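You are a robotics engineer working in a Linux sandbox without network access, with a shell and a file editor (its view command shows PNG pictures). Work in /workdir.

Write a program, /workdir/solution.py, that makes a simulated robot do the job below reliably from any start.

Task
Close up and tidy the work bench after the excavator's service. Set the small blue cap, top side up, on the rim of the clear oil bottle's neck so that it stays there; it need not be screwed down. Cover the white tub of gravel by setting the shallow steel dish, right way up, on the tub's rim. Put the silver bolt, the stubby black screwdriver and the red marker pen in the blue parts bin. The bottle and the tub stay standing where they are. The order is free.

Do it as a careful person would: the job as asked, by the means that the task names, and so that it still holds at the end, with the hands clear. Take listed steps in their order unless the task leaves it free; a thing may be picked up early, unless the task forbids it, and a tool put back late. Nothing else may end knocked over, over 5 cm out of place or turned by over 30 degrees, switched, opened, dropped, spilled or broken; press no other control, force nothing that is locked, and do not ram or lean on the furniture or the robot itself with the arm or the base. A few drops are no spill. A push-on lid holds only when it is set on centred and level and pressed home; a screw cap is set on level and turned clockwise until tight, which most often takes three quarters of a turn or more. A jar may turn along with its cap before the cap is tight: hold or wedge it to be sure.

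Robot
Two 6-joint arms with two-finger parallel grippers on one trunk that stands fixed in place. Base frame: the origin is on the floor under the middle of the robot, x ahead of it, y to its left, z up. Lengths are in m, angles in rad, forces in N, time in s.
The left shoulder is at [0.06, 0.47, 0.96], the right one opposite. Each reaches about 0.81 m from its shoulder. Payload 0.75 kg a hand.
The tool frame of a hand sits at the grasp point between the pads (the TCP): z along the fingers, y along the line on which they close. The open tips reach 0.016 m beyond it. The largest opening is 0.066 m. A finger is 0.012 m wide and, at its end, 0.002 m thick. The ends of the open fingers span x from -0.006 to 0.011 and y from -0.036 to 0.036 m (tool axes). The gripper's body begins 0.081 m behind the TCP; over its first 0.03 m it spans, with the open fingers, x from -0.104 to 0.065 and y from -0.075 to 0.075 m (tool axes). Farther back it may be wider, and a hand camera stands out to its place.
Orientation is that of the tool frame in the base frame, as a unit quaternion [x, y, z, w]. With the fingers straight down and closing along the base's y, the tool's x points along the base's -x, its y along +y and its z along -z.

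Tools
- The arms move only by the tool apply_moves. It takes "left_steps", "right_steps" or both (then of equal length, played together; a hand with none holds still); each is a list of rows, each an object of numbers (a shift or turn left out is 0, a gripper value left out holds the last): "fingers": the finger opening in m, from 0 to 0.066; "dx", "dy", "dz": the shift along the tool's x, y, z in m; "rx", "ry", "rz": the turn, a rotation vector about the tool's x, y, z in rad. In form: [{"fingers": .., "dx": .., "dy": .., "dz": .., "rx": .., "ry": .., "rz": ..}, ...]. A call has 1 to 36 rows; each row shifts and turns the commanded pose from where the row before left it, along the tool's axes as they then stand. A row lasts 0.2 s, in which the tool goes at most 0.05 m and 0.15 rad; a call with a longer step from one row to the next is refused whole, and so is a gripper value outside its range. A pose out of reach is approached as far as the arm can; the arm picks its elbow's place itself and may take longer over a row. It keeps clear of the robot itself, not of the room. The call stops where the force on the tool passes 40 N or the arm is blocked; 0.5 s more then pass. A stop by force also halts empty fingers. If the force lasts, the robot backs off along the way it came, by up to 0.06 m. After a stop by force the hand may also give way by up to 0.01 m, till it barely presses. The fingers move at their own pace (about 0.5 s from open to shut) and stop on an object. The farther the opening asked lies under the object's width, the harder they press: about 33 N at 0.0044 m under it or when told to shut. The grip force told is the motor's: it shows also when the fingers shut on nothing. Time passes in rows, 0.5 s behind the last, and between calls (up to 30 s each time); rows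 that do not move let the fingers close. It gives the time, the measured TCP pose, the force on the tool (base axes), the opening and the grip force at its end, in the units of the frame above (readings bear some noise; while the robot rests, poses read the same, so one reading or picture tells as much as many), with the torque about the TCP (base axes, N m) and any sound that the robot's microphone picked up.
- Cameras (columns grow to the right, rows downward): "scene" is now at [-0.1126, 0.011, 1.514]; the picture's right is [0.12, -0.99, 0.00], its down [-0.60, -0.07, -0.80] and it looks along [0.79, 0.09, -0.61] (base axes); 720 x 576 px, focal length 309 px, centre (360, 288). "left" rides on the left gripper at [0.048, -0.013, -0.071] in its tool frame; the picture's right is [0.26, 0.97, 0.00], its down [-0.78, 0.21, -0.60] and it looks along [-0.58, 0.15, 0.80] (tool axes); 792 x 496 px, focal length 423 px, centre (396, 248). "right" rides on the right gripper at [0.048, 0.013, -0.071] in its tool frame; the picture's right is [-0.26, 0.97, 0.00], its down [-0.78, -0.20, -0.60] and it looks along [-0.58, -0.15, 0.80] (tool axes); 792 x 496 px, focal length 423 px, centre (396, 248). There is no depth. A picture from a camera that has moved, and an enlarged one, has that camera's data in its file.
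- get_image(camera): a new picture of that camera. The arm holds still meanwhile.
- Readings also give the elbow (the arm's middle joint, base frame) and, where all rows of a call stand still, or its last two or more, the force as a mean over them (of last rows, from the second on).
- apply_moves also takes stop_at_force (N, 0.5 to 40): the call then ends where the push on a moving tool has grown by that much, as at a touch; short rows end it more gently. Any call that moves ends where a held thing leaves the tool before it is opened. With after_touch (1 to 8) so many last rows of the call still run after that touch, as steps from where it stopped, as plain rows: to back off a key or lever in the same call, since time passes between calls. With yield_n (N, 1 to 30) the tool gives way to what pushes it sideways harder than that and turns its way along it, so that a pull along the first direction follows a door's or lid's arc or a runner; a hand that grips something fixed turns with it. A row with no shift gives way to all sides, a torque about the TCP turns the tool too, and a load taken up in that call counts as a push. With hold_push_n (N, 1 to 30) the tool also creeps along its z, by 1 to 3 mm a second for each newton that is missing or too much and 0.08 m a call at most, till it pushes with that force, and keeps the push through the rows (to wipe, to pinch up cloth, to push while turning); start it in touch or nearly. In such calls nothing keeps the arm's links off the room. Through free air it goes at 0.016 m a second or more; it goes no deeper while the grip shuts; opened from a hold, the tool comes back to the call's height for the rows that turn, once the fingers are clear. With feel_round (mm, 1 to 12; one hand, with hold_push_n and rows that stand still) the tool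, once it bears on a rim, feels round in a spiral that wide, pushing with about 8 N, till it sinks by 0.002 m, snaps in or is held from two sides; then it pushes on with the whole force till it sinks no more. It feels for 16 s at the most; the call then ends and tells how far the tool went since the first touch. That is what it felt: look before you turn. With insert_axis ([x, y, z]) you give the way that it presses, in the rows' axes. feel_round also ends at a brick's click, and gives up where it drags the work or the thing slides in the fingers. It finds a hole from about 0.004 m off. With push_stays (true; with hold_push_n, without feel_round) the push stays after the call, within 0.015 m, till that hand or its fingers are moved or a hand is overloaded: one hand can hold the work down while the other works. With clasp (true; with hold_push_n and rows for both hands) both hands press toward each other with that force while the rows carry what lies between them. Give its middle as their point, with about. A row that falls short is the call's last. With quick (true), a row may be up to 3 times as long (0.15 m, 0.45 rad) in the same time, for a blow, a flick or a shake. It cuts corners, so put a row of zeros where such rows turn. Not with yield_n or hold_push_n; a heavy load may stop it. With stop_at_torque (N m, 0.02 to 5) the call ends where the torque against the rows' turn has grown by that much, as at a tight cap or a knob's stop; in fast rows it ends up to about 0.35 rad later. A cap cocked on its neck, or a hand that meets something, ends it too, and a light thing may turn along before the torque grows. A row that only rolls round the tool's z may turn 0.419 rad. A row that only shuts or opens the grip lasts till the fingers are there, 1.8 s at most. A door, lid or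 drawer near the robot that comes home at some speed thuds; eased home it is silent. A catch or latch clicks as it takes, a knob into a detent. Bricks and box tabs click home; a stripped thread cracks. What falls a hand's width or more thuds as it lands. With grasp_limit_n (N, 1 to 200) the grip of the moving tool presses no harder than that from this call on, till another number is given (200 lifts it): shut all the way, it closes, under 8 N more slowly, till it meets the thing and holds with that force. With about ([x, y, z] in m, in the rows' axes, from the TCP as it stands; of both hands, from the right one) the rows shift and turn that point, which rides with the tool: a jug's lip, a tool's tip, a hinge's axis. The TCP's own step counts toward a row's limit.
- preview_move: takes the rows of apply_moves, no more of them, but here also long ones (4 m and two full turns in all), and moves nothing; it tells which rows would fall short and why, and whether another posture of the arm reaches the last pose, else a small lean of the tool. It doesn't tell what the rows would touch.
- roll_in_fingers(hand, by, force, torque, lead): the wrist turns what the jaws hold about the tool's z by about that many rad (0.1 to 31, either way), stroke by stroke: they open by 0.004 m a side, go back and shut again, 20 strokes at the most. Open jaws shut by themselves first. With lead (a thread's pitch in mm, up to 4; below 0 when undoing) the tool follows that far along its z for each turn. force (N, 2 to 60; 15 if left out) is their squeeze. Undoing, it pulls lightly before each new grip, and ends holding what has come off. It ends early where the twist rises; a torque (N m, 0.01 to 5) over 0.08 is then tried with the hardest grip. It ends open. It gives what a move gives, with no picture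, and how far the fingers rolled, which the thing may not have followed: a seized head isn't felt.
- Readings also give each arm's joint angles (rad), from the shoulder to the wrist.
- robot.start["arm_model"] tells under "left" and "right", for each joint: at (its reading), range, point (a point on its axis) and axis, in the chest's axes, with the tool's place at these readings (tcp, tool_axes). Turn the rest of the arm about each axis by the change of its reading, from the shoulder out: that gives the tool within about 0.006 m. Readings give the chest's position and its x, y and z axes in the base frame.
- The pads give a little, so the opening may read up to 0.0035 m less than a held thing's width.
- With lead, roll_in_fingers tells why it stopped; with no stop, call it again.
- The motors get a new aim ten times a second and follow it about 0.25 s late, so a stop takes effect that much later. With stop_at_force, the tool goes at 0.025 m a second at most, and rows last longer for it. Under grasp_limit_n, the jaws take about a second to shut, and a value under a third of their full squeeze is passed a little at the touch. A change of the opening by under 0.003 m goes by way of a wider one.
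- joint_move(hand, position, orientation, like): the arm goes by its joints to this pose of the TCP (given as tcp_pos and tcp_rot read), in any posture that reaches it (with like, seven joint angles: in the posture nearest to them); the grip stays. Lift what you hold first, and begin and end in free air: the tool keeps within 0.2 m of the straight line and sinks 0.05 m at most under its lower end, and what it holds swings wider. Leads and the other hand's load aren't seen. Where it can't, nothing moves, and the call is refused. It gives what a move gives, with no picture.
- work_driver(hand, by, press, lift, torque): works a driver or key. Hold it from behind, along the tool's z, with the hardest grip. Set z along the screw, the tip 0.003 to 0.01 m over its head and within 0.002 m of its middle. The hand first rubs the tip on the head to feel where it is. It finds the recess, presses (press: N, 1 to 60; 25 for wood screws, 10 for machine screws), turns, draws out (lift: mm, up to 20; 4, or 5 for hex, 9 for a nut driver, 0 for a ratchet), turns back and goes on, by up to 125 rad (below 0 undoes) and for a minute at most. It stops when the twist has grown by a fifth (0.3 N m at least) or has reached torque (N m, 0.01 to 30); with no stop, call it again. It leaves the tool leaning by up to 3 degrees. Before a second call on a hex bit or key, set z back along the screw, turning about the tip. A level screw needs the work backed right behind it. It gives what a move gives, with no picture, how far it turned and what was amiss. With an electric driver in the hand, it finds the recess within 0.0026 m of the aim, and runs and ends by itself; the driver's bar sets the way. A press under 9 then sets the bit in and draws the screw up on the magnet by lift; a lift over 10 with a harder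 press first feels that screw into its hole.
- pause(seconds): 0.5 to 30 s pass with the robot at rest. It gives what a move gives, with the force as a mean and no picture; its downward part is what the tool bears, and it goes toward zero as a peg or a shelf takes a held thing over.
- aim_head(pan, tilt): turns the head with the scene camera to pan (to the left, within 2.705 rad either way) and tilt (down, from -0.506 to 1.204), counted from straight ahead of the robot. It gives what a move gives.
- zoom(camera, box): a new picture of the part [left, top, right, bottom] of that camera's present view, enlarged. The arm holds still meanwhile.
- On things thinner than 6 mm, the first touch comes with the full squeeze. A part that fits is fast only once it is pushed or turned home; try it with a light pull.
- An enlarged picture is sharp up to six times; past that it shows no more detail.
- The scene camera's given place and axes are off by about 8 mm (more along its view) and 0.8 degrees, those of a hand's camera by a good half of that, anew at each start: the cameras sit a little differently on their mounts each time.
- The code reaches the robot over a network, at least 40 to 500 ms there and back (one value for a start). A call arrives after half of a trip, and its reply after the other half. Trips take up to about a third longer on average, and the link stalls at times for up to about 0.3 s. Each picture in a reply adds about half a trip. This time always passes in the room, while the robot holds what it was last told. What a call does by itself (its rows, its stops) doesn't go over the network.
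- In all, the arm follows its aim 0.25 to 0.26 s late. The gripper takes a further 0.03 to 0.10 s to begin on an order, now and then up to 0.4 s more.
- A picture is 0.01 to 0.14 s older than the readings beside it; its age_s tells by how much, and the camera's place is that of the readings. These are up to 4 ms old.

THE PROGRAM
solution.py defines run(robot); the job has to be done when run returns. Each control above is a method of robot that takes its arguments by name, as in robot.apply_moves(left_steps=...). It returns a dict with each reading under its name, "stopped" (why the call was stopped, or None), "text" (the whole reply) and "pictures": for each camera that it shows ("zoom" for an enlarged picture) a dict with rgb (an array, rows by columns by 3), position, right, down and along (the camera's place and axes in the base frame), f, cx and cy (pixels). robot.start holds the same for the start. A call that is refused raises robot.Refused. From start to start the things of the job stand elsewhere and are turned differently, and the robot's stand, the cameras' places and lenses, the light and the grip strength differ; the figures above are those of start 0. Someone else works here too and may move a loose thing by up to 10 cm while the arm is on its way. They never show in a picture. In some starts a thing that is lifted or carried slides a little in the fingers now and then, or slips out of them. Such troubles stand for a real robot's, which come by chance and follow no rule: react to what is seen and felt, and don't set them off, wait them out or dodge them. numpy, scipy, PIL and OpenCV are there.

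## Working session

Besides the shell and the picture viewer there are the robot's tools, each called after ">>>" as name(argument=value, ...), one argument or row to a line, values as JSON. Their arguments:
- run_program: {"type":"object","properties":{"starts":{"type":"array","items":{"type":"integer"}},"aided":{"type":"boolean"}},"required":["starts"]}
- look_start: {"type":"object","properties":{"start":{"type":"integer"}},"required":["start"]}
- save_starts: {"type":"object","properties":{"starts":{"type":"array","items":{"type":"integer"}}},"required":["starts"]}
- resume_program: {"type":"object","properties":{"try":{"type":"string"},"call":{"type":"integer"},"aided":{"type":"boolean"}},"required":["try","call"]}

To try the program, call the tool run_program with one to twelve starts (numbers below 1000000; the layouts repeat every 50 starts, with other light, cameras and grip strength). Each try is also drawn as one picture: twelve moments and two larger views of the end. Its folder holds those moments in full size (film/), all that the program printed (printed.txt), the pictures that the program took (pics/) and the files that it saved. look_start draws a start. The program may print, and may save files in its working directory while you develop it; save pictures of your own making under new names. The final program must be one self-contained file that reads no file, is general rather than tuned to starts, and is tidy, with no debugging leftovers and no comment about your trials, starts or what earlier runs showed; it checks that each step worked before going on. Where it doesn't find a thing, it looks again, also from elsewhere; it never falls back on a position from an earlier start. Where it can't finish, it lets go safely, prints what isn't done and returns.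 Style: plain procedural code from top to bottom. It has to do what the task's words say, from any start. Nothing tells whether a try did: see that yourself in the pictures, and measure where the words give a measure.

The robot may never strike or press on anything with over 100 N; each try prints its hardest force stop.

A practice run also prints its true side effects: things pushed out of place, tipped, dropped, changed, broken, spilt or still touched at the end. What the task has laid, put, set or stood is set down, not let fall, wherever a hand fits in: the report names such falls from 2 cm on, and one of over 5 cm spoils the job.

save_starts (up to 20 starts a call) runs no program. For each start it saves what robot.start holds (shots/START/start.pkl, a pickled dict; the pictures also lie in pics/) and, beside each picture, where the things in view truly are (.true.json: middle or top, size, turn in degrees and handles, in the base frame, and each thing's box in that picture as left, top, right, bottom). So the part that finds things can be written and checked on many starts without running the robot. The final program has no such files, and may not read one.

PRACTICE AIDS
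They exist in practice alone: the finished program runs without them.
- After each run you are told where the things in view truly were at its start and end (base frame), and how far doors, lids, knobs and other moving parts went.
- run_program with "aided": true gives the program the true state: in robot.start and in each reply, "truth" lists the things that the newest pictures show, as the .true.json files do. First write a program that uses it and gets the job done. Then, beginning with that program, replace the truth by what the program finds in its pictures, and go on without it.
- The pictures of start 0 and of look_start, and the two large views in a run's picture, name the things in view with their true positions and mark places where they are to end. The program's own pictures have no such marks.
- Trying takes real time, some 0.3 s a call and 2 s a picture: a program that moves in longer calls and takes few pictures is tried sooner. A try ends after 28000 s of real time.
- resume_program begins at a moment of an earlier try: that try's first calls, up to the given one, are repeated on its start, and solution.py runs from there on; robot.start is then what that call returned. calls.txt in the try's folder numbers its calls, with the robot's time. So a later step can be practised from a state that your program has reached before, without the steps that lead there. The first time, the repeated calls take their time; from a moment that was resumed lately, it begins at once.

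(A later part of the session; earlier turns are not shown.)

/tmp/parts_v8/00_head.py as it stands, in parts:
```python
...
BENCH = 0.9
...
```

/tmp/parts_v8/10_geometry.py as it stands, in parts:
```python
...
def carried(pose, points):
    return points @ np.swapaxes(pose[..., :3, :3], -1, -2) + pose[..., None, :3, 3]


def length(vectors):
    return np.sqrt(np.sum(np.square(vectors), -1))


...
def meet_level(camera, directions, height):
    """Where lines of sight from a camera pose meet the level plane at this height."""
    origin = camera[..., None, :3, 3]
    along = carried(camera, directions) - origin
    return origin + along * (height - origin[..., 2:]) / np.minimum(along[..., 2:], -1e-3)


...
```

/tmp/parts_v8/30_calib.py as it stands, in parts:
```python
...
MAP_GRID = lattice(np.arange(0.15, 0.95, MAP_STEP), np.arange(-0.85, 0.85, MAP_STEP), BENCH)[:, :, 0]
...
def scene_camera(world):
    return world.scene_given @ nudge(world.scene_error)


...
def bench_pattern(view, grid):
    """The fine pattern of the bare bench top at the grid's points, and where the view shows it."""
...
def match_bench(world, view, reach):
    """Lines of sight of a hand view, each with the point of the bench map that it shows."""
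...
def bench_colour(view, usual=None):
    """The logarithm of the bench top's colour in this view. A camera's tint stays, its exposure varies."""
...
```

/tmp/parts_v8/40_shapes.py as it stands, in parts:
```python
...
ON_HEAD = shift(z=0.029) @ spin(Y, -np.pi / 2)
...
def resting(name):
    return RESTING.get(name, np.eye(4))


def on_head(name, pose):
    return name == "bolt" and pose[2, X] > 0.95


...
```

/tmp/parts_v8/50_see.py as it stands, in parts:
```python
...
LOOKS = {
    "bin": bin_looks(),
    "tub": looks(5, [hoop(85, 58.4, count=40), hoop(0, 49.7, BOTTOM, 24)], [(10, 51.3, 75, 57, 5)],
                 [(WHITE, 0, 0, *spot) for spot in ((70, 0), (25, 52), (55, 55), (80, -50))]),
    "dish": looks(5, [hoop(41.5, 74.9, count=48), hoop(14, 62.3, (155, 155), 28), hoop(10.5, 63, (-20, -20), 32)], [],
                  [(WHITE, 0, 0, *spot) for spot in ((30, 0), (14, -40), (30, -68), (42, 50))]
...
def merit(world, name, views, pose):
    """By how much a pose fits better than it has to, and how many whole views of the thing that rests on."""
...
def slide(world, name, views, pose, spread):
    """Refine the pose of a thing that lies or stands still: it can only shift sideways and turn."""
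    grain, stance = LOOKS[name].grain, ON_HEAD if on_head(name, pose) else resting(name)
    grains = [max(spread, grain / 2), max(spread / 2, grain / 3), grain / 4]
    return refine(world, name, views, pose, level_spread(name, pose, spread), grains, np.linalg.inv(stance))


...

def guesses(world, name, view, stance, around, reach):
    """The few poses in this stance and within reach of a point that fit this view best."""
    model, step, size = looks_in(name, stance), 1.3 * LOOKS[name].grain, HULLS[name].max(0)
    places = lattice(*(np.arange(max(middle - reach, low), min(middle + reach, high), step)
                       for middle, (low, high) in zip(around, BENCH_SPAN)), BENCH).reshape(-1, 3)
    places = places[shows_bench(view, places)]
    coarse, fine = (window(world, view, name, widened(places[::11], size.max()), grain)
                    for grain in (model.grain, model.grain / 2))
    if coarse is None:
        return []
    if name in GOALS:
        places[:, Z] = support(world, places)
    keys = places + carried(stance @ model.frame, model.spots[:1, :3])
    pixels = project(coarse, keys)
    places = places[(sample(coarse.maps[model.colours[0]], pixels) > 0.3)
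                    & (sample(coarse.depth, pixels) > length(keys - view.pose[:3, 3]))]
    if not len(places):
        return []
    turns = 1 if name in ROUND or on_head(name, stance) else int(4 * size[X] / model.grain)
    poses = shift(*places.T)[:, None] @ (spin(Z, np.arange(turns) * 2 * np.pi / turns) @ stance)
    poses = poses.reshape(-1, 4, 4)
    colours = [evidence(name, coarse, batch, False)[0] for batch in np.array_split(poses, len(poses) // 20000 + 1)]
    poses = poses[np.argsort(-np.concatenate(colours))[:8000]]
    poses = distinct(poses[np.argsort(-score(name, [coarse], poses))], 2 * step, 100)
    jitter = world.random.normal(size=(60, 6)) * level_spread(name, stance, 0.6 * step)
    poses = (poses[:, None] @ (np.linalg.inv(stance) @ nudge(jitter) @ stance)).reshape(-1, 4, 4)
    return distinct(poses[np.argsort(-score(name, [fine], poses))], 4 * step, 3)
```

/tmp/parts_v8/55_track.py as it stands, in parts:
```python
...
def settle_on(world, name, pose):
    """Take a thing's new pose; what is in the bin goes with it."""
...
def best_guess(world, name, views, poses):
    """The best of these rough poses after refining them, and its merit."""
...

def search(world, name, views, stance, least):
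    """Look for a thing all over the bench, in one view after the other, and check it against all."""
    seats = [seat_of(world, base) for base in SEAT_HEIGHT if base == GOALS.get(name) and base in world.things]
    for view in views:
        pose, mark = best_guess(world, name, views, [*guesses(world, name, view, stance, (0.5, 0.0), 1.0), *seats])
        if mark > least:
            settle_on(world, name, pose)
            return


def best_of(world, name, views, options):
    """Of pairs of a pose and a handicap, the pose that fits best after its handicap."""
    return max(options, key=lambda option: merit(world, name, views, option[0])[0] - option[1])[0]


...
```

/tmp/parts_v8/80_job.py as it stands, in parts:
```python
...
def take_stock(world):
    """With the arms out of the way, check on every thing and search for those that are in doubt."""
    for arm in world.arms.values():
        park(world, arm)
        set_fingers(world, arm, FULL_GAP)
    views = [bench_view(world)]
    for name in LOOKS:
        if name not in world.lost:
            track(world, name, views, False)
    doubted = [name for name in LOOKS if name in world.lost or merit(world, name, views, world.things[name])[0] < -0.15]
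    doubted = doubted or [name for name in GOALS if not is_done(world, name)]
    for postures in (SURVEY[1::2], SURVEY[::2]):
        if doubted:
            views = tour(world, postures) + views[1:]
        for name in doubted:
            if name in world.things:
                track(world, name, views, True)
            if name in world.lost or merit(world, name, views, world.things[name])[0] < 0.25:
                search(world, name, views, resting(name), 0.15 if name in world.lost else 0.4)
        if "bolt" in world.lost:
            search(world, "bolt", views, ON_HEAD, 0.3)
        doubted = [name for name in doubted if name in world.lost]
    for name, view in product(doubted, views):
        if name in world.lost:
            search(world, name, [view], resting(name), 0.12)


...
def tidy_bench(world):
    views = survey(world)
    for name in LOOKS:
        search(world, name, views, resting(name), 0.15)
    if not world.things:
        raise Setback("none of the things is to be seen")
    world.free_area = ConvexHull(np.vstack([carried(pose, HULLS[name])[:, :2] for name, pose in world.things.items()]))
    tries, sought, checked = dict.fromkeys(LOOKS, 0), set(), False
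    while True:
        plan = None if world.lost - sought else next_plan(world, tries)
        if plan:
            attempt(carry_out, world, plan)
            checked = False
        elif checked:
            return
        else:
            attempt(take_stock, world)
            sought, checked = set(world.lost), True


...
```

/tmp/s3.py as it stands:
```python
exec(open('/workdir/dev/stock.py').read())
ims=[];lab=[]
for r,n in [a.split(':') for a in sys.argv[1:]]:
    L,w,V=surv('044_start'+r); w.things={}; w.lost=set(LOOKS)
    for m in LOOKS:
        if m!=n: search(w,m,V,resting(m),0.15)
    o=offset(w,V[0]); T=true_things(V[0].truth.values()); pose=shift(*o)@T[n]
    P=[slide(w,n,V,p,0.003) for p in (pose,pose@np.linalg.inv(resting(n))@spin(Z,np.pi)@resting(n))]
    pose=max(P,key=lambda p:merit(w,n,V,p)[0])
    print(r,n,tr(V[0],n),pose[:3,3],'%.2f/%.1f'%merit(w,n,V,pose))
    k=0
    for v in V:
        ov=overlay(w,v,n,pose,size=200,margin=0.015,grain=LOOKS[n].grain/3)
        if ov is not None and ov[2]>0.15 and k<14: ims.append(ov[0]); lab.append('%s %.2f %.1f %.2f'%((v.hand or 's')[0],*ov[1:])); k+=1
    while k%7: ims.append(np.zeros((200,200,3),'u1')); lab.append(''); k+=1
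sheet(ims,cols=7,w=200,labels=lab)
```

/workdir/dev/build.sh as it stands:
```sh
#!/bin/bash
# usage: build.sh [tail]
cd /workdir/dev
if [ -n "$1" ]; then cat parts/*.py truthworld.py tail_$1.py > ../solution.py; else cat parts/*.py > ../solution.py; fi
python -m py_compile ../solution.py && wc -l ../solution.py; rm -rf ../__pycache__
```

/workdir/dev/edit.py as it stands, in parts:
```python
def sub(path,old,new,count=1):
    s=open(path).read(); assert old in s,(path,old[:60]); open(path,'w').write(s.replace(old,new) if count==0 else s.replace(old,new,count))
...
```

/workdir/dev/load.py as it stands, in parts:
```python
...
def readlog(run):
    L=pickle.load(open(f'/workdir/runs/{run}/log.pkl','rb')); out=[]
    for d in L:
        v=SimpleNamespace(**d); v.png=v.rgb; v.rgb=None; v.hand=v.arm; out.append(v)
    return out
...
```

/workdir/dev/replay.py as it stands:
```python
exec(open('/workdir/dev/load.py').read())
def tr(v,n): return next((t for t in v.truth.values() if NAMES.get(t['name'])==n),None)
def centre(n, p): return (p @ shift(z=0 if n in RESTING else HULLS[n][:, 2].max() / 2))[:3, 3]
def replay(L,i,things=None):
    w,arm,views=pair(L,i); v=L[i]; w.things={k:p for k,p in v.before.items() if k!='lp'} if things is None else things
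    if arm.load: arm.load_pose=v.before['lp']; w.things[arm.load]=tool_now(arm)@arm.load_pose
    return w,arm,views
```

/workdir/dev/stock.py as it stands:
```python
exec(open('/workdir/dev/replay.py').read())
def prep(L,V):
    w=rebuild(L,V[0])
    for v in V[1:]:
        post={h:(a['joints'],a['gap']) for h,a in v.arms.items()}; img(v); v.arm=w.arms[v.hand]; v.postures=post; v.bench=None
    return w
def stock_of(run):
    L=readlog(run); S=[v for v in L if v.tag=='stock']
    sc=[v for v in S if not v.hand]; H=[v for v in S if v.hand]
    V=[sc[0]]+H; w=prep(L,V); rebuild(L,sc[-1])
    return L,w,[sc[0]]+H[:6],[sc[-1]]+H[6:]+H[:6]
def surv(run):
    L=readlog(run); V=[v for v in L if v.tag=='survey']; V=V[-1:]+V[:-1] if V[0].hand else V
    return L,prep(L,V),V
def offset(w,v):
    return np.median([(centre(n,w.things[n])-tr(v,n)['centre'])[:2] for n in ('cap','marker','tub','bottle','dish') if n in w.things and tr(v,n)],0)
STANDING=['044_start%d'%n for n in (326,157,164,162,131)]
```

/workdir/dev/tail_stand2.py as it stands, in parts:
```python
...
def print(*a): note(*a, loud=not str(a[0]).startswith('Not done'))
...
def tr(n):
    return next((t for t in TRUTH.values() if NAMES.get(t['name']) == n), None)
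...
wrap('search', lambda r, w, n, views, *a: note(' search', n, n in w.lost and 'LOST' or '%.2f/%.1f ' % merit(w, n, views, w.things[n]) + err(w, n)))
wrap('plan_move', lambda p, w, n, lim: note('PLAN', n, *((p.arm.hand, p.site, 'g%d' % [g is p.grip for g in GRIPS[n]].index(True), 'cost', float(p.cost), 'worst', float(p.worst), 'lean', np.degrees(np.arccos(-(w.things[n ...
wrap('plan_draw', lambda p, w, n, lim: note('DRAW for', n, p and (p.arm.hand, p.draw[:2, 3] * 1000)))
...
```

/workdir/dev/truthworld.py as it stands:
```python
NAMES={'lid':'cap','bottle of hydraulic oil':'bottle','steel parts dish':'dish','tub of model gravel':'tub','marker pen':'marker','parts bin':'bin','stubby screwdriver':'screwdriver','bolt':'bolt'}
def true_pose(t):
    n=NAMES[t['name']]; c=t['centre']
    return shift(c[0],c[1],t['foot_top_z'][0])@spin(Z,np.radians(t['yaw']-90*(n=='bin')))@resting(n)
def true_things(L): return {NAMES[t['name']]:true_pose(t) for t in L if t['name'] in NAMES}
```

View /tmp/m.png

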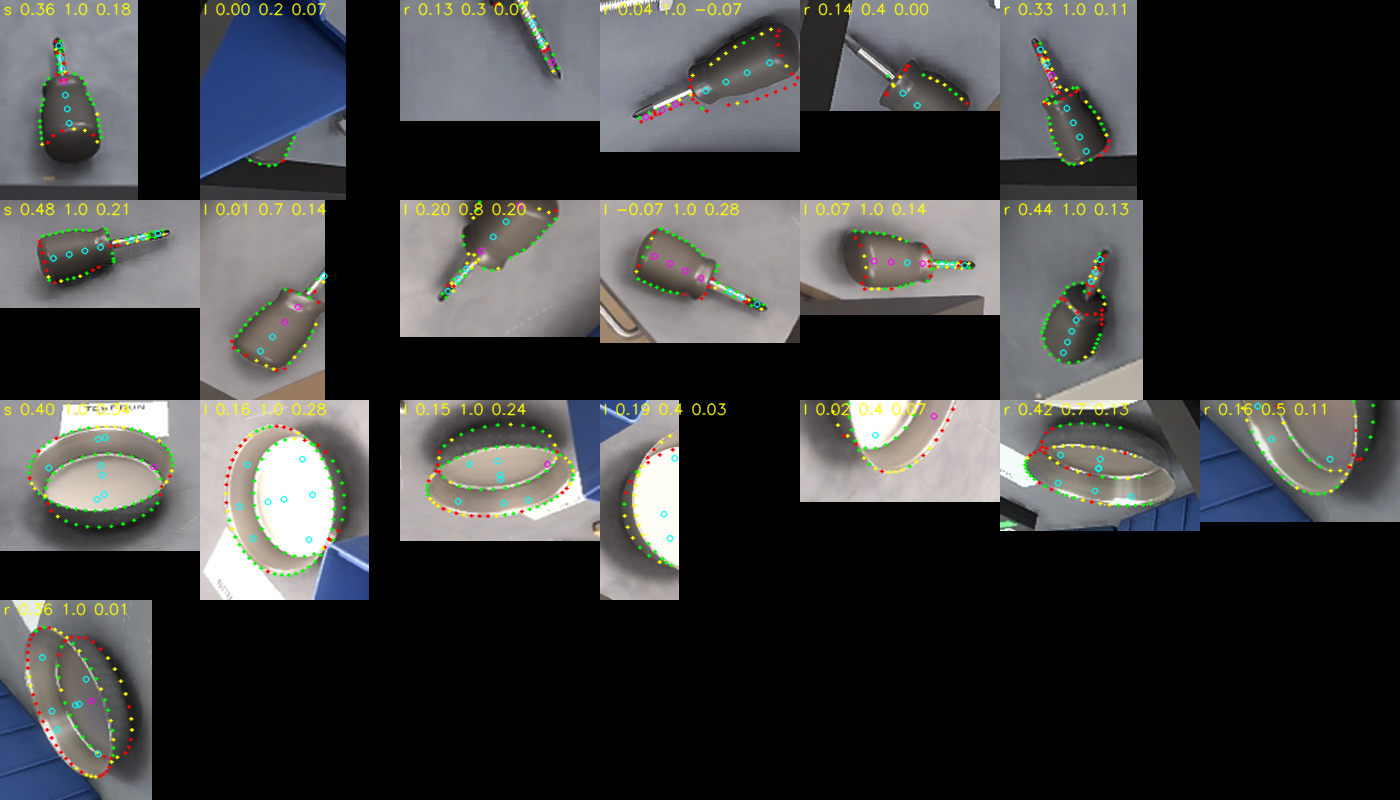

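```bash
cd /workdir/dev; cat > /tmp/s4.py <<'EOF'
exec(open('/workdir/dev/stock.py').read())
for r in sys.argv[1:]:
    L,w,V=surv('044_start'+r); sc=V[0]; w.scene_given=sc.scene_given; w.scene_error=sc.scene_error
    keep=sc.pose; sc.pose=w.scene_given; w.bench_map=bench_pattern(sc,MAP_GRID)[0]; sc.pose=keep
    print(r,'scene',w.scene_error*1000, 'bench',w.bench)
    for a in w.arms.values(): print('  ',a.hand,(a.error*1000).round(0),a.bench)
    for i,v in enumerate(V[1:]):
        s=match_bench(w,v,6)
        if s is None: print('  ',i,v.hand,'no match', match_bench(w,v,20) is not None); continue
        pts=meet_level(v.pose,s.directions,BENCH); m=meet_level(w.scene_given,carried(np.linalg.inv(scene_camera(w)),pts),BENCH)
        miss=(m[:,:2]-s.points)*1000
        print('  ',i,v.hand,'w %.2f'%s.weight,'mean',miss.mean(0).round(1),'sd',miss.std(0).round(1),'area',s.points.min(0).round(2),s.points.max(0).round(2),(bench_colour(v)-v.arm.bench).round(2),(bench_colour(v,v.arm.bench)-v.arm.bench)[0].round(2))
EOF
python /tmp/s4.py 276 288 326 164
```

```text
276 scene [ -6.854   4.718  -3.827   2.185  10.41  -10.758] bench [4.949 4.963 4.997]
   left [-10.  -2.   1.  30. -21. -14.  -5.  -2.  -4.  -3.   0.  -2.   5.   2.   2.] [4.934 4.963 5.011]
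   right [-20.  -8.  -3.  66.  56.  -8.   7.  -1.  -3.   3.  -3.  -6.   5.   6.   3.] [5.043 5.056 5.1  ]
   0 left w 0.51 mean [-0.8  1.4] sd [0.8 0.7] area [0.34 0.27] [0.91 0.47] [-0.04 -0.07 -0.1 ] -0.08
   1 left w 1.00 mean [ 0.1 -0.1] sd [0.6 0.6] area [ 0.29 -0.62] [0.9 0.4] [0.01 0.01 0.01] 0.03
   2 left w 0.46 mean [1.3 0.3] sd [1.9 1.9] area [0.3  0.33] [0.9 0.6] [-0.11 -0.13 -0.19] -0.18
   3 left w 1.00 mean [-0.2 -0.1] sd [0.9 0.8] area [ 0.52 -0.4 ] [0.93 0.37] [0. 0. 0.] 0.02
   4 left w 0.94 mean [ 0.3 -0.2] sd [0.7 0.7] area [ 0.27 -0.02] [0.72 0.46] [-0.11 -0.11 -0.11] -0.1
   5 left w 1.00 mean [-0.1  0.2] sd [0.8 0.7] area [ 0.26 -0.83] [0.92 0.04] [0.03 0.03 0.03] 0.03
   6 left w 1.00 mean [-0.3 -1. ] sd [0.9 1.6] area [ 0.31 -0.53] [0.79 0.06] [0.07 0.07 0.06] 0.07
   7 right w 1.00 mean [ 1.6 -0.6] sd [1.  0.7] area [ 0.27 -0.81] [ 0.85 -0.31] [0.03 0.03 0.03] 0.03
   8 right w 1.00 mean [-0.4  0.5] sd [1.  1.5] area [ 0.31 -0.34] [0.79 0.45] [-0.05 -0.05 -0.05] -0.03
   9 right w 1.00 mean [-0.6 -0.1] sd [0.8 0.7] area [ 0.32 -0.83] [ 0.9  -0.27] [0.01 0.02 0.02] 0.03
   10 right w 1.00 mean [-1.3 -0.7] sd [2.3 1.6] area [ 0.36 -0.59] [0.9  0.04] [0.01 0.01 0.02] 0.04
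   11 right w 1.00 mean [ 0.6 -0.3] sd [0.9 1.1] area [ 0.28 -0.58] [ 0.7  -0.11] [0. 0. 0.] 0.02
   12 right no match True
   13 right no match False
288 scene [ 5.44  -0.45   2.421 -4.429  5.01  11.471] bench [5.094 5.075 5.088]
   left [ 14.  11. -12. -67.  18. -37.   2.   4.   4.   0.  -0.   3.  -0.  -4.  -4.] [5.165 5.081 5.04 ]
   right [  7.   1. -10. -40.  22. -19.  -3.  -2.  -2.  -1.   3.  -5.  -1.  -0.  -1.] [4.956 4.97  4.963]
   0 left w 0.89 mean [1. 0.] sd [1.1 0.8] area [0.33 0.4 ] [0.8  0.78] [-0.04 -0.03 -0.05] 0.01
   1 left w 1.00 mean [0.  0.1] sd [0.6 0.9] area [ 0.41 -0.7 ] [0.9  0.22] [0.14 0.19 0.22] 0.19
   2 left w 1.00 mean [-0.4 -0.1] sd [0.5 0.5] area [0.36 0.28] [0.74 0.74] [-0.07 -0.03  0.  ] 0.0
   3 left w 1.00 mean [-0.2  0.1] sd [0.7 0.7] area [ 0.43 -0.4 ] [0.91 0.24] [-0.24 -0.2  -0.18] 0.03
   4 left w 0.67 mean [-0.6  1.4] sd [0.6 0.8] area [ 0.42 -0.  ] [0.6  0.51] [ 0.    0.   -0.06] -0.39
   5 left w 1.00 mean [ 0.1 -0.6] sd [0.7 0.9] area [ 0.44 -0.7 ] [0.82 0.06] [0.1  0.14 0.16] 0.15
   6 left w 1.00 mean [0.2 0.5] sd [1.1 1.1] area [ 0.44 -0.67] [0.92 0.24] [0.17 0.21 0.22] 0.14
   7 right w 1.00 mean [0.2 0.1] sd [0.6 0.5] area [ 0.42 -0.71] [ 0.92 -0.26] [0.1  0.11 0.12] 0.12
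   8 right w 1.00 mean [ 0.  -0.3] sd [0.5 0.5] area [ 0.43 -0.51] [0.91 0.06] [0.04 0.03 0.05] 0.08
   9 right w 1.00 mean [0.2 0. ] sd [0.6 0.6] area [ 0.42 -0.71] [ 0.89 -0.32] [-0.06 -0.04 -0.02] -0.04
   10 right w 1.00 mean [ 0.2 -0.3] sd [1.  0.7] area [ 0.43 -0.56] [0.91 0.21] [ 0.   -0.01 -0.04] 0.07
   11 right w 1.00 mean [-0.2 -0.2] sd [0.6 0.9] area [ 0.42 -0.54] [0.8  0.04] [0.12 0.12 0.12] 0.13
   12 right no match True
   13 right w 0.74 mean [-0.1  0.3] sd [0.9 1.3] area [ 0.44 -0.37] [0.74 0.25] [-0.01  0.    0.  ] -0.01
326 scene [-12.449   7.373  -2.907   4.121  13.883  -0.619] bench [5.242 5.182 5.165]
   left [ -5.  -3.   0.  29. -19. -10.  -5.  -3.  -4.  -0.  -5.   9.  10.   4.   2.] [5.293 5.257 5.198]
   right [-20.   1.  -9.  65.  54.  -9.   8.  -2.  -1.  -1.  -0.  16.  10.   1.   1.] [5.1   5.1   5.147]
   0 left w 0.55 mean [-0.2  1.3] sd [1.5 1.8] area [0.31 0.25] [0.92 0.69] [0. 0. 0.] -0.12
   1 left w 1.00 mean [-0.1 -0.2] sd [0.7 0.9] area [ 0.3  -0.63] [0.91 0.39] [0.01 0.03 0.1 ] -0.06
   2 left w 0.52 mean [0.2 0.3] sd [1.4 0.7] area [0.32 0.33] [0.87 0.62] [-0.25 -0.26 -0.28] 0.1
   3 left w 1.00 mean [-0.2  0.3] sd [1.  0.9] area [ 0.57 -0.33] [0.92 0.46] [-0.58 -0.6  -0.55] 0.0
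   4 left w 0.96 mean [ 0.6 -0.4] sd [0.8 0.6] area [0.28 0.03] [0.71 0.46] [-0.12 -0.1  -0.03] 0.1
   5 left w 1.00 mean [0.2 0.6] sd [0.7 1. ] area [ 0.29 -0.77] [0.89 0.04] [0.09 0.11 0.18] 0.09
   6 left w 1.00 mean [-0.7 -0. ] sd [0.8 0.8] area [ 0.41 -0.48] [0.79 0.19] [0.01 0.03 0.1 ] 0.04
   7 right w 1.00 mean [ 0.4 -0.1] sd [0.6 0.6] area [ 0.28 -0.76] [ 0.86 -0.27] [0.09 0.09 0.09] 0.09
   8 right w 1.00 mean [-0.1  1.1] sd [1.1 0.9] area [ 0.35 -0.39] [0.86 0.05] [-0.04 -0.04 -0.04] -0.01
   9 right w 1.00 mean [-0.1 -0.1] sd [0.9 0.9] area [ 0.38 -0.83] [ 0.91 -0.3 ] [0.14 0.14 0.14] 0.15
   10 right w 1.00 mean [-0.9 -1. ] sd [2.6 1.4] area [ 0.36 -0.59] [0.92 0.04] [0. 0. 0.] 0.09
   11 right w 1.00 mean [ 0.1 -0.4] sd [1.  1.1] area [ 0.28 -0.56] [ 0.7 -0.1] [-0.01 -0.02 -0.02] 0.01
   12 right no match False
   13 right no match False
164 scene [  1.359  -3.202  12.442 -20.759   7.389 -12.209] bench [5.142 5.17  5.198]
   left [ -5.   0.   5.  15.   4. -36.   2.  -1.   1.  -1.  -1. -11.  -5.   5.   3.] [5.118 5.106 5.094]
   right [ 24.   6.  -5. -75. -19.  67.  -6.   1.   3.  -4.  -5.   1.   3.  -0.   3.] [4.97 4.97 4.97]
   0 left w 0.95 mean [-0.4 -0.4] sd [0.6 0.8] area [0.4  0.24] [0.82 0.79] [-0.02 -0.05 -0.04] 0.04
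   1 left w 1.00 mean [-0.1  0.3] sd [0.7 0.8] area [ 0.41 -0.58] [0.92 0.33] [0.09 0.09 0.1 ] 0.15
   2 left w 1.00 mean [0.2 0.1] sd [0.5 0.6] area [0.39 0.56] [0.8  0.82] [-0.07 -0.06 -0.04] -0.01
   3 left w 1.00 mean [ 0.2 -0.1] sd [0.9 0.9] area [ 0.38 -0.27] [0.92 0.22] [-0.21 -0.24 -0.26] -0.04
   4 left w 0.82 mean [-0.  -0.3] sd [0.5 0.5] area [ 0.38 -0.06] [0.83 0.65] [0. 0. 0.] 0.04
   5 left w 1.00 mean [-0.2  0. ] sd [0.9 1. ] area [ 0.37 -0.66] [0.79 0.16] [0.14 0.14 0.12] 0.14
   6 left no match True
   7 right w 1.00 mean [-0.1 -0. ] sd [0.6 0.5] area [ 0.39 -0.68] [ 0.9  -0.27] [0.01 0.03 0.03] 0.02
   8 right w 1.00 mean [0.2 0.4] sd [0.9 1.1] area [ 0.37 -0.45] [0.91 0.36] [0.02 0.02 0.01] 0.04
   9 right w 1.00 mean [-0.  0.] sd [0.8 0.7] area [ 0.38 -0.66] [ 0.85 -0.31] [-0.01  0.    0.  ] 0.01
   10 right w 1.00 mean [ 0.1 -0.2] sd [1.  0.6] area [ 0.42 -0.54] [0.9  0.27] [0.07 0.09 0.07] 0.12
   11 right w 1.00 mean [0.  0.2] sd [0.6 0.5] area [ 0.38 -0.64] [ 0.91 -0.09] [-0.03 -0.02 -0.03] -0.02
   12 right no match False
   13 right w 1.00 mean [ 0.  -0.2] sd [0.5 0.9] area [ 0.32 -0.4 ] [0.89 0.56] [ 0.   -0.01 -0.04] -0.02
```

```bash
cd /workdir/dev; cat > /tmp/s5.py <<'EOF'
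exec(open('/workdir/dev/stock.py').read())
import os
runs=[os.path.basename(os.path.dirname(p)) for p in sorted(glob.glob('/workdir/runs/04[04]*/log.pkl'))][int(sys.argv[1])::2]
for r in runs:
    L,w,V=surv(r); w.things={}; w.lost=set(LOOKS)
    for m in LOOKS: search(w,m,V,resting(m),0.15)
    line=r[4:]
    for n in ('bolt','screwdriver','marker','cap','dish'):
        T=[];F=[]; true=w.things[n]
        for v in V:
            for g in guesses(w,n,v,resting(n),(0.5,0),1.0):
                if merit(w,n,[v],g)[0]<-0.1: continue
                p=slide(w,n,[v],g,LOOKS[n].grain); m=merit(w,n,[v],p)[0]
                (T if length(p[:2,3]-true[:2,3])<0.04 else F).append((round(m,2),p[:2,3].round(2).tolist(),'%.1f/%.1f'%merit(w,n,V,p) if m>0.1 else ''))
        line+=f"\n    {n[:4]} T {sorted([float(t[0]) for t in T])[::-1][:3]} F {[(float(a),b,c) for a,b,c in sorted(F)[::-1][:3] if a>0.08]}"
    print(line,flush=True)
EOF
time (python /tmp/s5.py 0 > /tmp/o0 & python /tmp/s5.py 1 > /tmp/o1; wait); cat /tmp/o0 /tmp/o1
```

```text
start100
    bolt T [0.35, 0.22, 0.18] F [(0.22, [0.82, 0.51], '-2.0/6.8'), (0.18, [0.86, -0.52], '-1.9/5.9'), (0.16, [0.45, 0.11], '-1.1/5.0')]
    scre T [0.3, 0.28, 0.26] F [(0.13, [0.31, 0.18], '-2.2/4.4'), (0.11, [0.82, 0.49], '-1.3/6.5'), (0.11, [0.82, 0.49], '-1.2/6.5')]
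    mark T [0.31, 0.21, 0.13] F [(0.12, [0.64, 0.06], '-2.0/3.6')]
    cap T [0.34, 0.32, 0.32] F []
    dish T [0.24, 0.23, 0.19] F []
start107
    bolt T [0.34, 0.28, 0.27] F [(0.21, [0.75, -0.69], '-1.3/5.5'), (0.19, [0.79, 0.19], '-1.6/6.0'), (0.19, [0.77, -0.49], '-0.6/6.5')]
    scre T [0.39, 0.36, 0.15] F [(0.17, [0.31, 0.07], '-0.8/4.3'), (0.15, [0.82, 0.7], '-2.2/6.4'), (0.12, [0.71, 0.54], '-2.1/6.8')]
    mark T [0.31, 0.3, 0.29] F [(0.12, [0.45, 0.53], '-0.2/3.2')]
    cap T [0.34, 0.32, 0.26] F []
    dish T [0.32, 0.31, 0.29] F []
start114
    bolt T [0.27, 0.25, 0.24] F [(0.26, [0.54, -0.71], '-0.6/2.6'), (0.19, [0.75, -0.71], '-2.0/6.0'), (0.18, [0.76, -0.72], '-1.9/6.0')]
    scre T [0.39, 0.29, 0.27] F [(0.11, [0.28, -0.11], '-2.4/4.6'), (0.09, [0.82, 0.59], '')]
    mark T [0.32, 0.27, 0.26] F [(0.09, [0.48, 0.5], '')]
    cap T [0.36, 0.35, 0.26] F []
    dish T [0.34, 0.33, 0.32] F []
start131
    bolt T [0.35, 0.29, 0.26] F [(0.21, [0.83, -0.42], '-0.7/5.5'), (0.21, [0.77, 0.56], '-2.0/7.0'), (0.2, [0.84, 0.23], '-1.4/5.5')]
    scre T [0.37, 0.37, 0.37] F [(0.13, [0.77, 0.53], '-1.4/7.2'), (0.11, [0.78, 0.52], '-1.5/7.1'), (0.11, [0.67, 0.49], '-1.6/6.3')]
    mark T [0.36, 0.31, 0.31] F [(0.18, [0.32, 0.53], '-0.0/2.4')]
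    cap T [0.34, 0.34, 0.28] F []
    dish T [0.33, 0.32, 0.28] F []
start153
    bolt T [0.28, 0.25, 0.15] F [(0.25, [0.78, -0.5], '-2.2/6.6'), (0.21, [0.78, -0.66], '-2.4/6.5'), (0.18, [0.26, 0.05], '-0.3/2.5')]
    scre T [0.27, 0.22, 0.22] F [(0.13, [0.57, 0.43], '-0.6/5.0'), (0.11, [0.73, 0.48], '-1.4/7.0'), (0.11, [0.52, 0.48], '-0.8/4.0')]
    mark T [0.33, 0.32, 0.28] F []
    cap T [0.36, 0.31, 0.18] F []
    dish T [0.35, 0.34, 0.27] F []
start162
    bolt T [0.28, 0.27, 0.23] F [(0.23, [0.85, -0.52], '-1.5/6.5'), (0.18, [0.8, -0.74], '-1.3/5.8'), (0.16, [0.75, -0.64], '-0.6/6.5')]
    scre T [0.34, 0.32, 0.32] F [(0.12, [0.29, 0.3], '-2.3/4.5'), (0.09, [0.39, 0.1], '')]
    mark T [0.35, 0.34, 0.3] F [(0.12, [0.57, -0.0], '-1.3/2.5')]
    cap T [0.31, 0.11, 0.11] F []
    dish T [0.29, 0.27, 0.25] F [(0.11, [0.55, 0.04], '-1.6/6.2')]
start169
    bolt T [0.27, 0.22, 0.21] F [(0.16, [0.83, 0.51], '-1.8/6.0'), (0.14, [0.84, 0.51], '-1.9/6.0'), (0.14, [0.84, 0.5], '-1.9/6.0')]
    scre T [0.34, 0.32, 0.24] F [(0.13, [0.67, 0.43], '-0.4/3.6'), (0.13, [0.63, 0.48], '-0.3/3.0'), (0.12, [0.83, 0.54], '-1.8/6.1')]
    mark T [0.32, 0.29, 0.26] F []
    cap T [0.35, 0.34, 0.33] F []
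    dish T [0.27, 0.27, 0.26] F []
start288
    bolt T [0.37, 0.36, 0.35] F [(0.23, [0.84, -0.56], '-1.6/5.4'), (0.19, [0.77, -0.75], '-1.5/5.0'), (0.14, [0.26, 0.16], '-1.1/4.5')]
    scre T [0.3, 0.27, 0.17] F [(0.14, [0.3, 0.01], '-2.4/4.4')]
    mark T [0.35, 0.28, 0.24] F []
    cap T [0.35, 0.33, 0.33] F [(0.11, [0.55, 0.35], '-0.3/1.7')]
    dish T [0.3, 0.28, 0.19] F []
start103
    bolt T [0.32, 0.29, 0.18] F [(0.22, [0.77, -0.66], '-2.1/6.5'), (0.17, [0.58, 0.4], '-1.7/5.5'), (0.17, [0.26, -0.06], '-0.2/3.6')]
    scre T [0.28, 0.27, 0.25] F [(0.15, [0.56, 0.43], '-0.7/4.6'), (0.14, [0.62, 0.43], '-1.2/6.2'), (0.12, [0.73, 0.48], '-1.6/7.0')]
    mark T [0.38, 0.35, 0.26] F [(0.11, [0.54, 0.03], '-0.8/1.5'), (0.1, [0.46, -0.09], '-1.7/2.8')]
    cap T [0.34, 0.3, 0.2] F []
    dish T [0.32, 0.28, 0.28] F []
start110
    bolt T [0.34, 0.24, 0.23] F [(0.26, [0.79, -0.47], '-1.8/6.4'), (0.21, [0.75, -0.69], '-1.3/5.8'), (0.19, [0.26, 0.24], '-0.8/4.5')]
    scre T [0.35, 0.34, 0.32] F [(0.13, [0.66, 0.69], '-1.8/3.3'), (0.12, [0.72, 0.49], '-1.0/5.0'), (0.12, [0.71, 0.5], '-0.9/5.0')]
    mark T [0.36, 0.32, 0.19] F [(0.12, [0.52, 0.09], '-1.5/3.2'), (0.11, [0.36, 0.48], '-0.9/4.1')]
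    cap T [0.35, 0.34, 0.3] F []
    dish T [0.34, 0.3, 0.3] F [(0.1, [0.46, -0.11], '')]
start121
    bolt T [0.36, 0.29, 0.26] F [(0.26, [0.82, 0.54], '-1.5/5.7'), (0.25, [0.85, -0.52], '-2.0/5.6'), (0.12, [0.79, -0.6], '-1.8/6.0')]
    scre T [0.32, 0.28, 0.27] F [(0.11, [0.81, 0.5], '-1.1/4.9'), (0.11, [0.25, 0.29], '-2.4/4.5'), (0.1, [0.3, -0.2], '')]
    mark T [0.35, 0.32, 0.2] F []
    cap T [0.34, 0.33, 0.32] F []
    dish T [0.26, 0.16, 0.16] F [(0.1, [0.56, 0.08], '-1.4/4.7')]
start137
    bolt T [0.38, 0.32, 0.29] F [(0.14, [0.74, 0.53], '-2.2/7.0'), (0.13, [0.84, -0.64], '-2.0/5.8'), (0.13, [0.83, 0.1], '-0.8/4.0')]
    scre T [0.38, 0.36, 0.32] F [(0.14, [0.66, 0.66], '-1.8/4.3'), (0.14, [0.62, 0.38], '-0.7/5.1'), (0.11, [0.82, 0.44], '-1.5/5.1')]
    mark T [0.35, 0.32, 0.23] F [(0.2, [0.46, 0.34], '-0.2/4.4'), (0.12, [0.6, -0.01], '-1.1/2.1'), (0.11, [0.6, -0.03], '-1.8/3.4')]
    cap T [0.33, 0.25, 0.1] F []
    dish T [0.3, 0.28, 0.27] F []
start157
    bolt T [0.35, 0.32, 0.29] F [(0.19, [0.8, -0.46], '-1.1/5.5'), (0.19, [0.26, -0.2], '-0.8/4.5'), (0.18, [0.79, -0.47], '-1.1/5.9')]
    scre T [0.38, 0.35, 0.13] F [(0.13, [0.62, 0.7], '-1.1/3.1'), (0.13, [0.49, -0.07], '-0.4/1.5'), (0.12, [0.49, -0.07], '-0.3/1.6')]
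    mark T [0.3, 0.3, 0.28] F [(0.1, [0.45, 0.53], '-0.3/3.2')]
    cap T [0.35, 0.32, 0.22] F []
    dish T [0.35, 0.35, 0.29] F []
start164
    bolt T [0.34, 0.33, 0.32] F [(0.2, [0.81, -0.46], '-0.7/5.9'), (0.18, [0.75, -0.71], '-1.9/6.0'), (0.18, [0.54, -0.7], '-0.6/2.6')]
    scre T [0.41, 0.41, 0.27] F [(0.13, [0.29, -0.11], '-2.5/4.5'), (0.12, [0.82, 0.59], '-1.0/6.0'), (0.12, [0.25, 0.29], '-2.2/4.5')]
    mark T [0.33, 0.28, 0.24] F []
    cap T [0.37, 0.34, 0.24] F []
    dish T [0.38, 0.37, 0.22] F []
start276
    bolt T [0.22, 0.21, 0.2] F [(0.24, [0.79, -0.67], '-1.4/5.5'), (0.19, [0.71, 0.41], '-2.6/6.9'), (0.17, [0.85, -0.72], '-1.7/5.0')]
    scre T [0.27, 0.25, 0.24] F [(0.14, [0.61, 0.6], '-2.7/6.0'), (0.12, [0.53, 0.39], '-1.9/6.9'), (0.11, [0.85, 0.57], '-2.6/6.0')]
    mark T [0.38, 0.23, 0.21] F [(0.1, [0.49, -0.14], '-1.5/2.7')]
    cap T [0.32, 0.32, 0.25] F []
    dish T [0.36, 0.3, 0.28] F []
start326
    bolt T [0.34, 0.28, 0.23] F [(0.19, [0.72, 0.3], '-1.6/7.0'), (0.17, [0.73, -0.76], '-0.7/4.7'), (0.17, [0.6, 0.2], '-2.5/7.2')]
    scre T [0.26, 0.24, 0.12] F [(0.19, [0.62, 0.61], '-2.3/5.5'), (0.17, [0.61, 0.59], '-2.3/5.4'), (0.1, [0.85, 0.56], '-3.1/7.0')]
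    mark T [0.26, 0.23, 0.19] F [(0.11, [0.48, -0.15], '-1.8/3.0'), (0.09, [0.55, -0.17], '')]
    cap T [0.35, 0.31, 0.31] F []
    dish T [0.39, 0.32, 0.28] F []
real	4m40.226s
user	9m4.520s
sys	0m9.236s
```

```bash
cd /workdir/dev; cat > /tmp/s6.py <<'EOF'
exec(open('/workdir/dev/stock.py').read())
import os
def scan(w,n,V,stance,true):
    T=[];F=[]; t0=time.time()
    for v in V:
        p,m=best_guess(w,n,[v],guesses(w,n,v,stance,(0.5,0),1.0))
        if m<0.08: continue
        ok=true is not None and length(p[:2,3]-true)<0.03
        if ok and len(T)>=2: continue
        s=sum(best_guess(w,n,[o],[p])[1] for o in V)
        (T if ok else F).append((round(float(s),2),p[:2,3].round(2).tolist()))
    return f"T {[t[0] for t in T]} F {sorted(F)[::-1][:2]} {time.time()-t0:.0f}s"
runs=[os.path.basename(os.path.dirname(p)) for p in sorted(glob.glob('/workdir/runs/044*/log.pkl'))][int(sys.argv[1])::2]
for r in runs:
    L,w,V=surv(r); w.things={}; w.lost=set(LOOKS)
    for m in LOOKS: search(w,m,V,resting(m),0.15)
    line=r[4:]
    for n in ('bolt','screwdriver','marker'): line+=f"\n    {n[:4]} "+scan(w,n,V,resting(n),w.things[n][:2,3])
    if any(v.tag=='stock' for v in L):
        L,w,V1,V2=stock_of(r); t=tr(V2[0],'bolt'); c=np.array(t['centre'][:2])+offset(w,V2[0])
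        line+=f"\n    HEAD "+scan(w,'bolt',V2,ON_HEAD,c if t['tilt']>45 else None)
    print(line,flush=True)
EOF
time (python /tmp/s6.py 0 > /tmp/o0 & python /tmp/s6.py 1 > /tmp/o1; wait); cat /tmp/o0 /tmp/o1
```

```text
start131
    bolt T [1.27, 0.69] F [(0.06, [0.73, -0.55]), (-0.12, [0.83, -0.42])] 9s
    scre T [1.83, 1.84] F [(-0.46, [0.67, 0.49]), (-1.62, [0.72, 0.74])] 8s
    mark T [1.07, 1.07] F [(-1.17, [0.57, 0.09])] 7s
    HEAD T [0.95, 0.95] F [(-0.11, [0.6, 0.1]), (-0.34, [0.55, 0.06])] 5s
start153
    bolt T [0.74, 0.75] F [(0.33, [0.79, -0.48]), (0.14, [0.76, 0.16])] 10s
    scre T [1.17, 1.18] F [(-0.35, [0.57, 0.43]), (-0.54, [0.64, 0.43])] 8s
    mark T [1.1, 1.1] F [(-0.52, [0.54, 0.04])] 7s
    HEAD T [] F [(0.14, [0.57, 0.07]), (0.08, [0.56, 0.02])] 5s
start162
    bolt T [1.36, 1.24] F [(0.01, [0.85, -0.52]), (-0.07, [0.6, 0.45])] 9s
    scre T [1.52, 1.6] F [(-0.4, [0.39, 0.1]), (-1.01, [0.64, 0.66])] 8s
    mark T [1.11, 1.1] F [(-0.97, [0.57, -0.01])] 7s
    HEAD T [0.33, 0.2] F [(0.16, [0.63, 0.01]), (-0.19, [0.65, 0.0])] 7s
start169
    bolt T [0.57, 0.59] F [(0.36, [0.4, 0.12]), (0.26, [0.74, 0.02])] 9s
    scre T [1.56, 1.41] F [(-0.14, [0.68, 0.43]), (-0.88, [0.82, 0.54])] 9s
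    mark T [0.88, 0.88] F [(-1.28, [0.43, 0.02])] 7s
start288
    bolt T [2.07, 2.05] F [(-0.44, [0.84, -0.56]), (-0.77, [0.68, 0.57])] 8s
    scre T [1.13, 1.13] F [(-0.01, [0.69, 0.1])] 8s
    mark T [0.94, 0.94] F [] 8s
start137
    bolt T [1.57, 1.57] F [(-0.04, [0.78, -0.71]), (-0.11, [0.85, 0.08])] 8s
    scre T [1.49, 1.48] F [(0.08, [0.62, 0.38]), (-0.24, [0.82, 0.39])] 9s
    mark T [1.3, 1.3] F [] 7s
    HEAD T [] F [(0.24, [0.66, -0.05]), (0.22, [0.67, -0.01])] 5s
start157
    bolt T [1.47, 1.34] F [(0.41, [0.79, -0.47]), (0.11, [0.8, -0.46])] 10s
    scre T [0.9, 0.9] F [(-0.07, [0.49, -0.07]), (-0.88, [0.62, 0.7])] 8s
    mark T [1.02, 1.02] F [(-1.0, [0.46, 0.06])] 7s
    HEAD T [0.34, 0.47] F [(0.2, [0.56, 0.09]), (-0.45, [0.47, 0.03])] 6s
start164
    bolt T [1.6, 1.59] F [(-0.44, [0.82, 0.61]), (-0.46, [0.83, 0.61])] 9s
    scre T [1.81, 1.81] F [(-0.28, [0.82, 0.59]), (-1.83, [0.29, -0.11])] 10s
    mark T [1.0, 1.0] F [] 8s
    HEAD T [1.05, 1.05] F [(0.33, [0.66, 0.16]), (0.3, [0.66, 0.18])] 5s
start276
    bolt T [1.12, 1.19] F [(0.05, [0.75, -0.7]), (-0.14, [0.26, -0.01])] 10s
    scre T [1.05, 1.02] F [(-0.78, [0.71, 0.28]), (-0.99, [0.71, 0.33])] 9s
    mark T [1.13, 1.17] F [(-1.18, [0.49, -0.14])] 8s
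    HEAD T [] F [(0.26, [0.55, -0.16]), (-0.02, [0.55, -0.18])] 6s
start326
    bolt T [1.15, 1.38] F [(0.18, [0.72, 0.33]), (-0.03, [0.73, -0.76])] 10s
    scre T [0.75, 0.82] F [(-1.76, [0.61, 0.6]), (-2.14, [0.85, 0.56])] 7s
    mark T [0.67, -0.57] F [(-1.04, [0.55, -0.17])] 6s
    HEAD T [1.0, 0.9] F [(-0.19, [0.54, -0.18]), (-0.2, [0.54, -0.18])] 4s
real	3m11.943s
user	6m6.913s
sys	0m5.064s
```

```bash
cd /workdir/dev; cat > /tmp/ed.py <<'EOF'
import sys; sys.path.insert(0,'/workdir/dev')
from edit import *
T='/workdir/dev/parts/55_track.py'; J='/workdir/dev/parts/80_job.py'; S='/workdir/dev/parts/50_see.py'
sub(S,'def guesses(world, name, view, stance, around, reach):','def guesses(world, name, view, stance, around=(0.5, 0.0), reach=1.0):',1)
sub(T,'def search(world, name, views, stance, least):','def search(world, name, views, least):',1)
sub(T,'[*guesses(world, name, view, stance, (0.5, 0.0), 1.0), *seats]','[*guesses(world, name, view, resting(name)), *seats]',1)
sub(T,'''def best_of(world''','''def search_loosely(world, name, views):
    """Look for a thing in every stance, letting each view see it a little aside of where the others do.

    The first view, from the head, counts twice."""
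    stances = [resting(name)] + [ON_HEAD] * (name == "bolt")
    found = [best_guess(world, name, [view], guesses(world, name, view, stance))
             for stance, view in product(stances, views)]
    poses = [pose for pose, mark in found if mark > 0.08]
    marks = [sum(best_guess(world, name, [view], [pose])[1] for view in views[:1] + views) for pose in poses]
    if max(marks, default=0) > 0.45:
        settle_on(world, name, poses[np.argmax(marks)])


def best_of(world''',1)
sub(J,'''search(world, name, views, resting(name), 0.15 if name in world.lost else 0.4)
        if "bolt" in world.lost:
            search(world, "bolt", views, ON_HEAD, 0.3)
''','''search(world, name, views, 0.15 if name in world.lost else 0.4)
''',1)
sub(J,'''    for name, view in product(doubted, views):
        if name in world.lost:
            search(world, name, [view], resting(name), 0.12)
''','''    for name in doubted:
        search_loosely(world, name, views)
''',1)
sub(J,'search(world, name, views, resting(name), 0.15)','search(world, name, views, 0.15)',1)
EOF
python /tmp/ed.py
sed -i 's/search(w,\([nm]\),V,resting([nm]),0.15)/search(w,\1,V,0.15)/' find2.py /tmp/s3.py
for t in tail_log.py tail_stand.py tail_stand2.py; do grep -q search_loosely $t || sed -i "s/^wrap('plan_move'/wrap('search_loosely', lambda r, w, n, views, *a: note(' loosely', n, n in w.lost and 'LOST' or '%.2f\/%.1f ' % merit(w, n, views, w.things[n]) + err(w, n), loud=True))\nwrap('plan_move'/" $t; done
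cat > /tmp/s7.py <<'EOF'
exec(open('/workdir/dev/stock.py').read())
import os,inspect
src=open('/workdir/dev/parts/55_track.py').read(); src=src[src.index('def search_loosely'):src.index('def best_of')]
exec(src.replace("    if max(marks","    MARKS[:]=sorted([(round(float(m),2),p[:2,3].round(3).tolist(),int(on_head(name,p))) for m,p in zip(marks,poses)])[::-1]\n    if max(marks")); MARKS=[]
runs=[os.path.basename(os.path.dirname(p)) for p in sorted(glob.glob('/workdir/runs/04[04]*/log.pkl'))][int(sys.argv[1])::2]
for r in runs:
    L=readlog(r)
    if r[:3]=='044' and any(v.tag=='stock' for v in L): L,w,V1,V=stock_of(r)
    else:
        L,w,V=surv(r); w.things={}; w.lost=set(LOOKS)
        for m in LOOKS: search(w,m,V,0.15)
    t=tr(V[0],'bolt'); c=np.array(t['centre'][:2])+offset(w,V[0]); w.lost={'bolt'}; t0=time.time()
    search_loosely(w,'bolt',V)
    print(r,t['tilt'],w.lost or ((w.things['bolt'][:2,3]-c)*1000).round(),'T',[(m[0],m[2]) for m in MARKS if length(m[1]-c)<0.015][:3],'F',[m for m in MARKS if length(m[1]-c)>=0.015][:2],round(time.time()-t0),flush=True)
EOF
time (python /tmp/s7.py 0 > /tmp/o0 & python /tmp/s7.py 1 > /tmp/o1; wait); cat /tmp/o0 /tmp/o1; tail -22 tail_stand.py
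```

```text
040_start100 0 [1. 0.] T [(1.18, 0), (1.09, 0), (0.95, 0)] F [(0.41, [0.687, 0.042], 1), (0.02, [0.776, -0.618], 0)] 16
040_start107 0 [-0. -0.] T [(1.31, 0), (1.28, 0), (1.28, 0)] F [(0.43, [0.79, -0.473], 0), (0.38, [0.77, -0.49], 0)] 16
040_start114 0 [-0. -0.] T [(1.54, 0), (1.53, 0), (1.53, 0)] F [(0.39, [0.667, 0.162], 1), (0.31, [0.667, 0.186], 1)] 15
044_start131 94 [ 2. -2.] T [(1.29, 1), (1.28, 1), (1.28, 1)] F [(0.23, [0.722, -0.571], 0), (0.05, [0.731, -0.557], 0)] 18
044_start153 0 [-0.  0.] T [(1.97, 0), (1.97, 0), (1.96, 0)] F [(0.15, [0.573, 0.036], 1), (0.12, [0.562, 0.015], 1)] 15
044_start162 94 [2. 0.] T [(0.65, 1), (0.53, 1)] F [(0.37, [0.374, 0.382], 0), (0.18, [0.372, 0.382], 0)] 14
044_start169 0 [1. 1.] T [(0.86, 0), (0.85, 0)] F [(0.31, [0.707, 0.047], 1), (0.31, [0.691, 0.035], 1)] 15
044_start288 0 [1. 2.] T [(2.31, 0), (2.29, 0), (2.29, 0)] F [(0.28, [0.702, 0.091], 1), (-0.34, [0.686, 0.158], 1)] 12
040_start103 0 [1. 1.] T [(1.1, 0), (1.06, 0)] F [(0.69, [0.782, -0.481], 0), (0.2, [0.559, 0.021], 1)] 16
040_start110 0 [-1.  1.] T [(1.6, 0), (1.55, 0), (1.47, 0)] F [(0.43, [0.77, -0.481], 0), (0.18, [0.791, -0.47], 0)] 16
040_start121 0 [-1. -1.] T [(1.7, 0), (1.65, 0), (1.65, 0)] F [(0.37, [0.653, 0.054], 1), (0.28, [0.663, 0.071], 1)] 15
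044_start137 0 [0. 3.] T [(1.82, 0), (1.81, 0), (1.81, 0)] F [(0.29, [0.657, -0.05], 1), (0.27, [0.666, -0.013], 1)] 15
044_start157 94 [1. 4.] T [(0.8, 1), (0.61, 1)] F [(0.39, [0.792, -0.473], 0), (0.22, [0.564, 0.088], 1)] 16
044_start164 94 [0. 1.] T [(1.4, 1), (1.4, 1), (1.39, 1)] F [(0.37, [0.664, 0.179], 1), (0.28, [0.663, 0.162], 1)] 16
044_start276 0 [ 2. -1.] T [(1.45, 0), (1.43, 0), (0.76, 0)] F [(0.44, [0.748, -0.032], 0), (0.06, [0.556, -0.162], 1)] 18
044_start326 94 [-0.  1.] T [(1.32, 1), (1.3, 1), (1.29, 1)] F [(0.14, [0.547, -0.18], 1), (-0.1, [0.541, -0.184], 1)] 16
    if STAND[0] != 1: return _sdp(world, arm, name, grip, held, site, values)
    area = world.free_area
    places = (area.min_bound + area.max_bound + values[:, 1:3] * (area.max_bound - area.min_bound)) / 2
    pose = shift(*places.T, BENCH) @ spin(Z, 1.2 * np.pi * values[:, 0]) @ ON_HEAD
    outside = carried(pose, HULLS[name])[..., :2] @ area.equations[:, :2].T + area.equations[:, 2]
    terms = [np.maximum(1 + outside.max((1, 2)) / 0.01, 0), 2.0 * over_bin(world, pose)]
    return pose, np.column_stack([visit_strains(world, arm, name, grip, pose @ np.linalg.inv(held), held, []), *terms])
_np = next_plan
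def next_plan(world, tries):
    if STAND[0] == 0:
        STAND[0] = 1
        P = [plan_legs(world, 'bolt', [(a, GRIPS['bolt'][0], 'bench')]) for a in world.arms.values() for _ in range(2)]
        p = min(P, key=lambda p: p.cost); note('STAND', p.cost, p.worst, loud=True)
        if p.worst > 1.3: raise Setback('no stand plan')
        attempt(carry_out, world, p); STAND[0] = 2
        note('stood', tr('bolt'), world.lost, loud=True)
        world.lost.add('bolt'); take_stock(world)
    if is_done(world, 'bolt') or tries['bolt'] > 3: raise Setback('test over')
    for limit in (1.03, 1.3):
        p = 'bolt' not in world.lost and plan_move(world, 'bolt', limit)
        if p: tries['bolt'] += 1; return p
    return None
real	2m38.422s
user	5m2.383s
sys	0m4.685s
```

```bash
cd /workdir/dev; ./build.sh stand
```

```text
1723 ../solution.py
```

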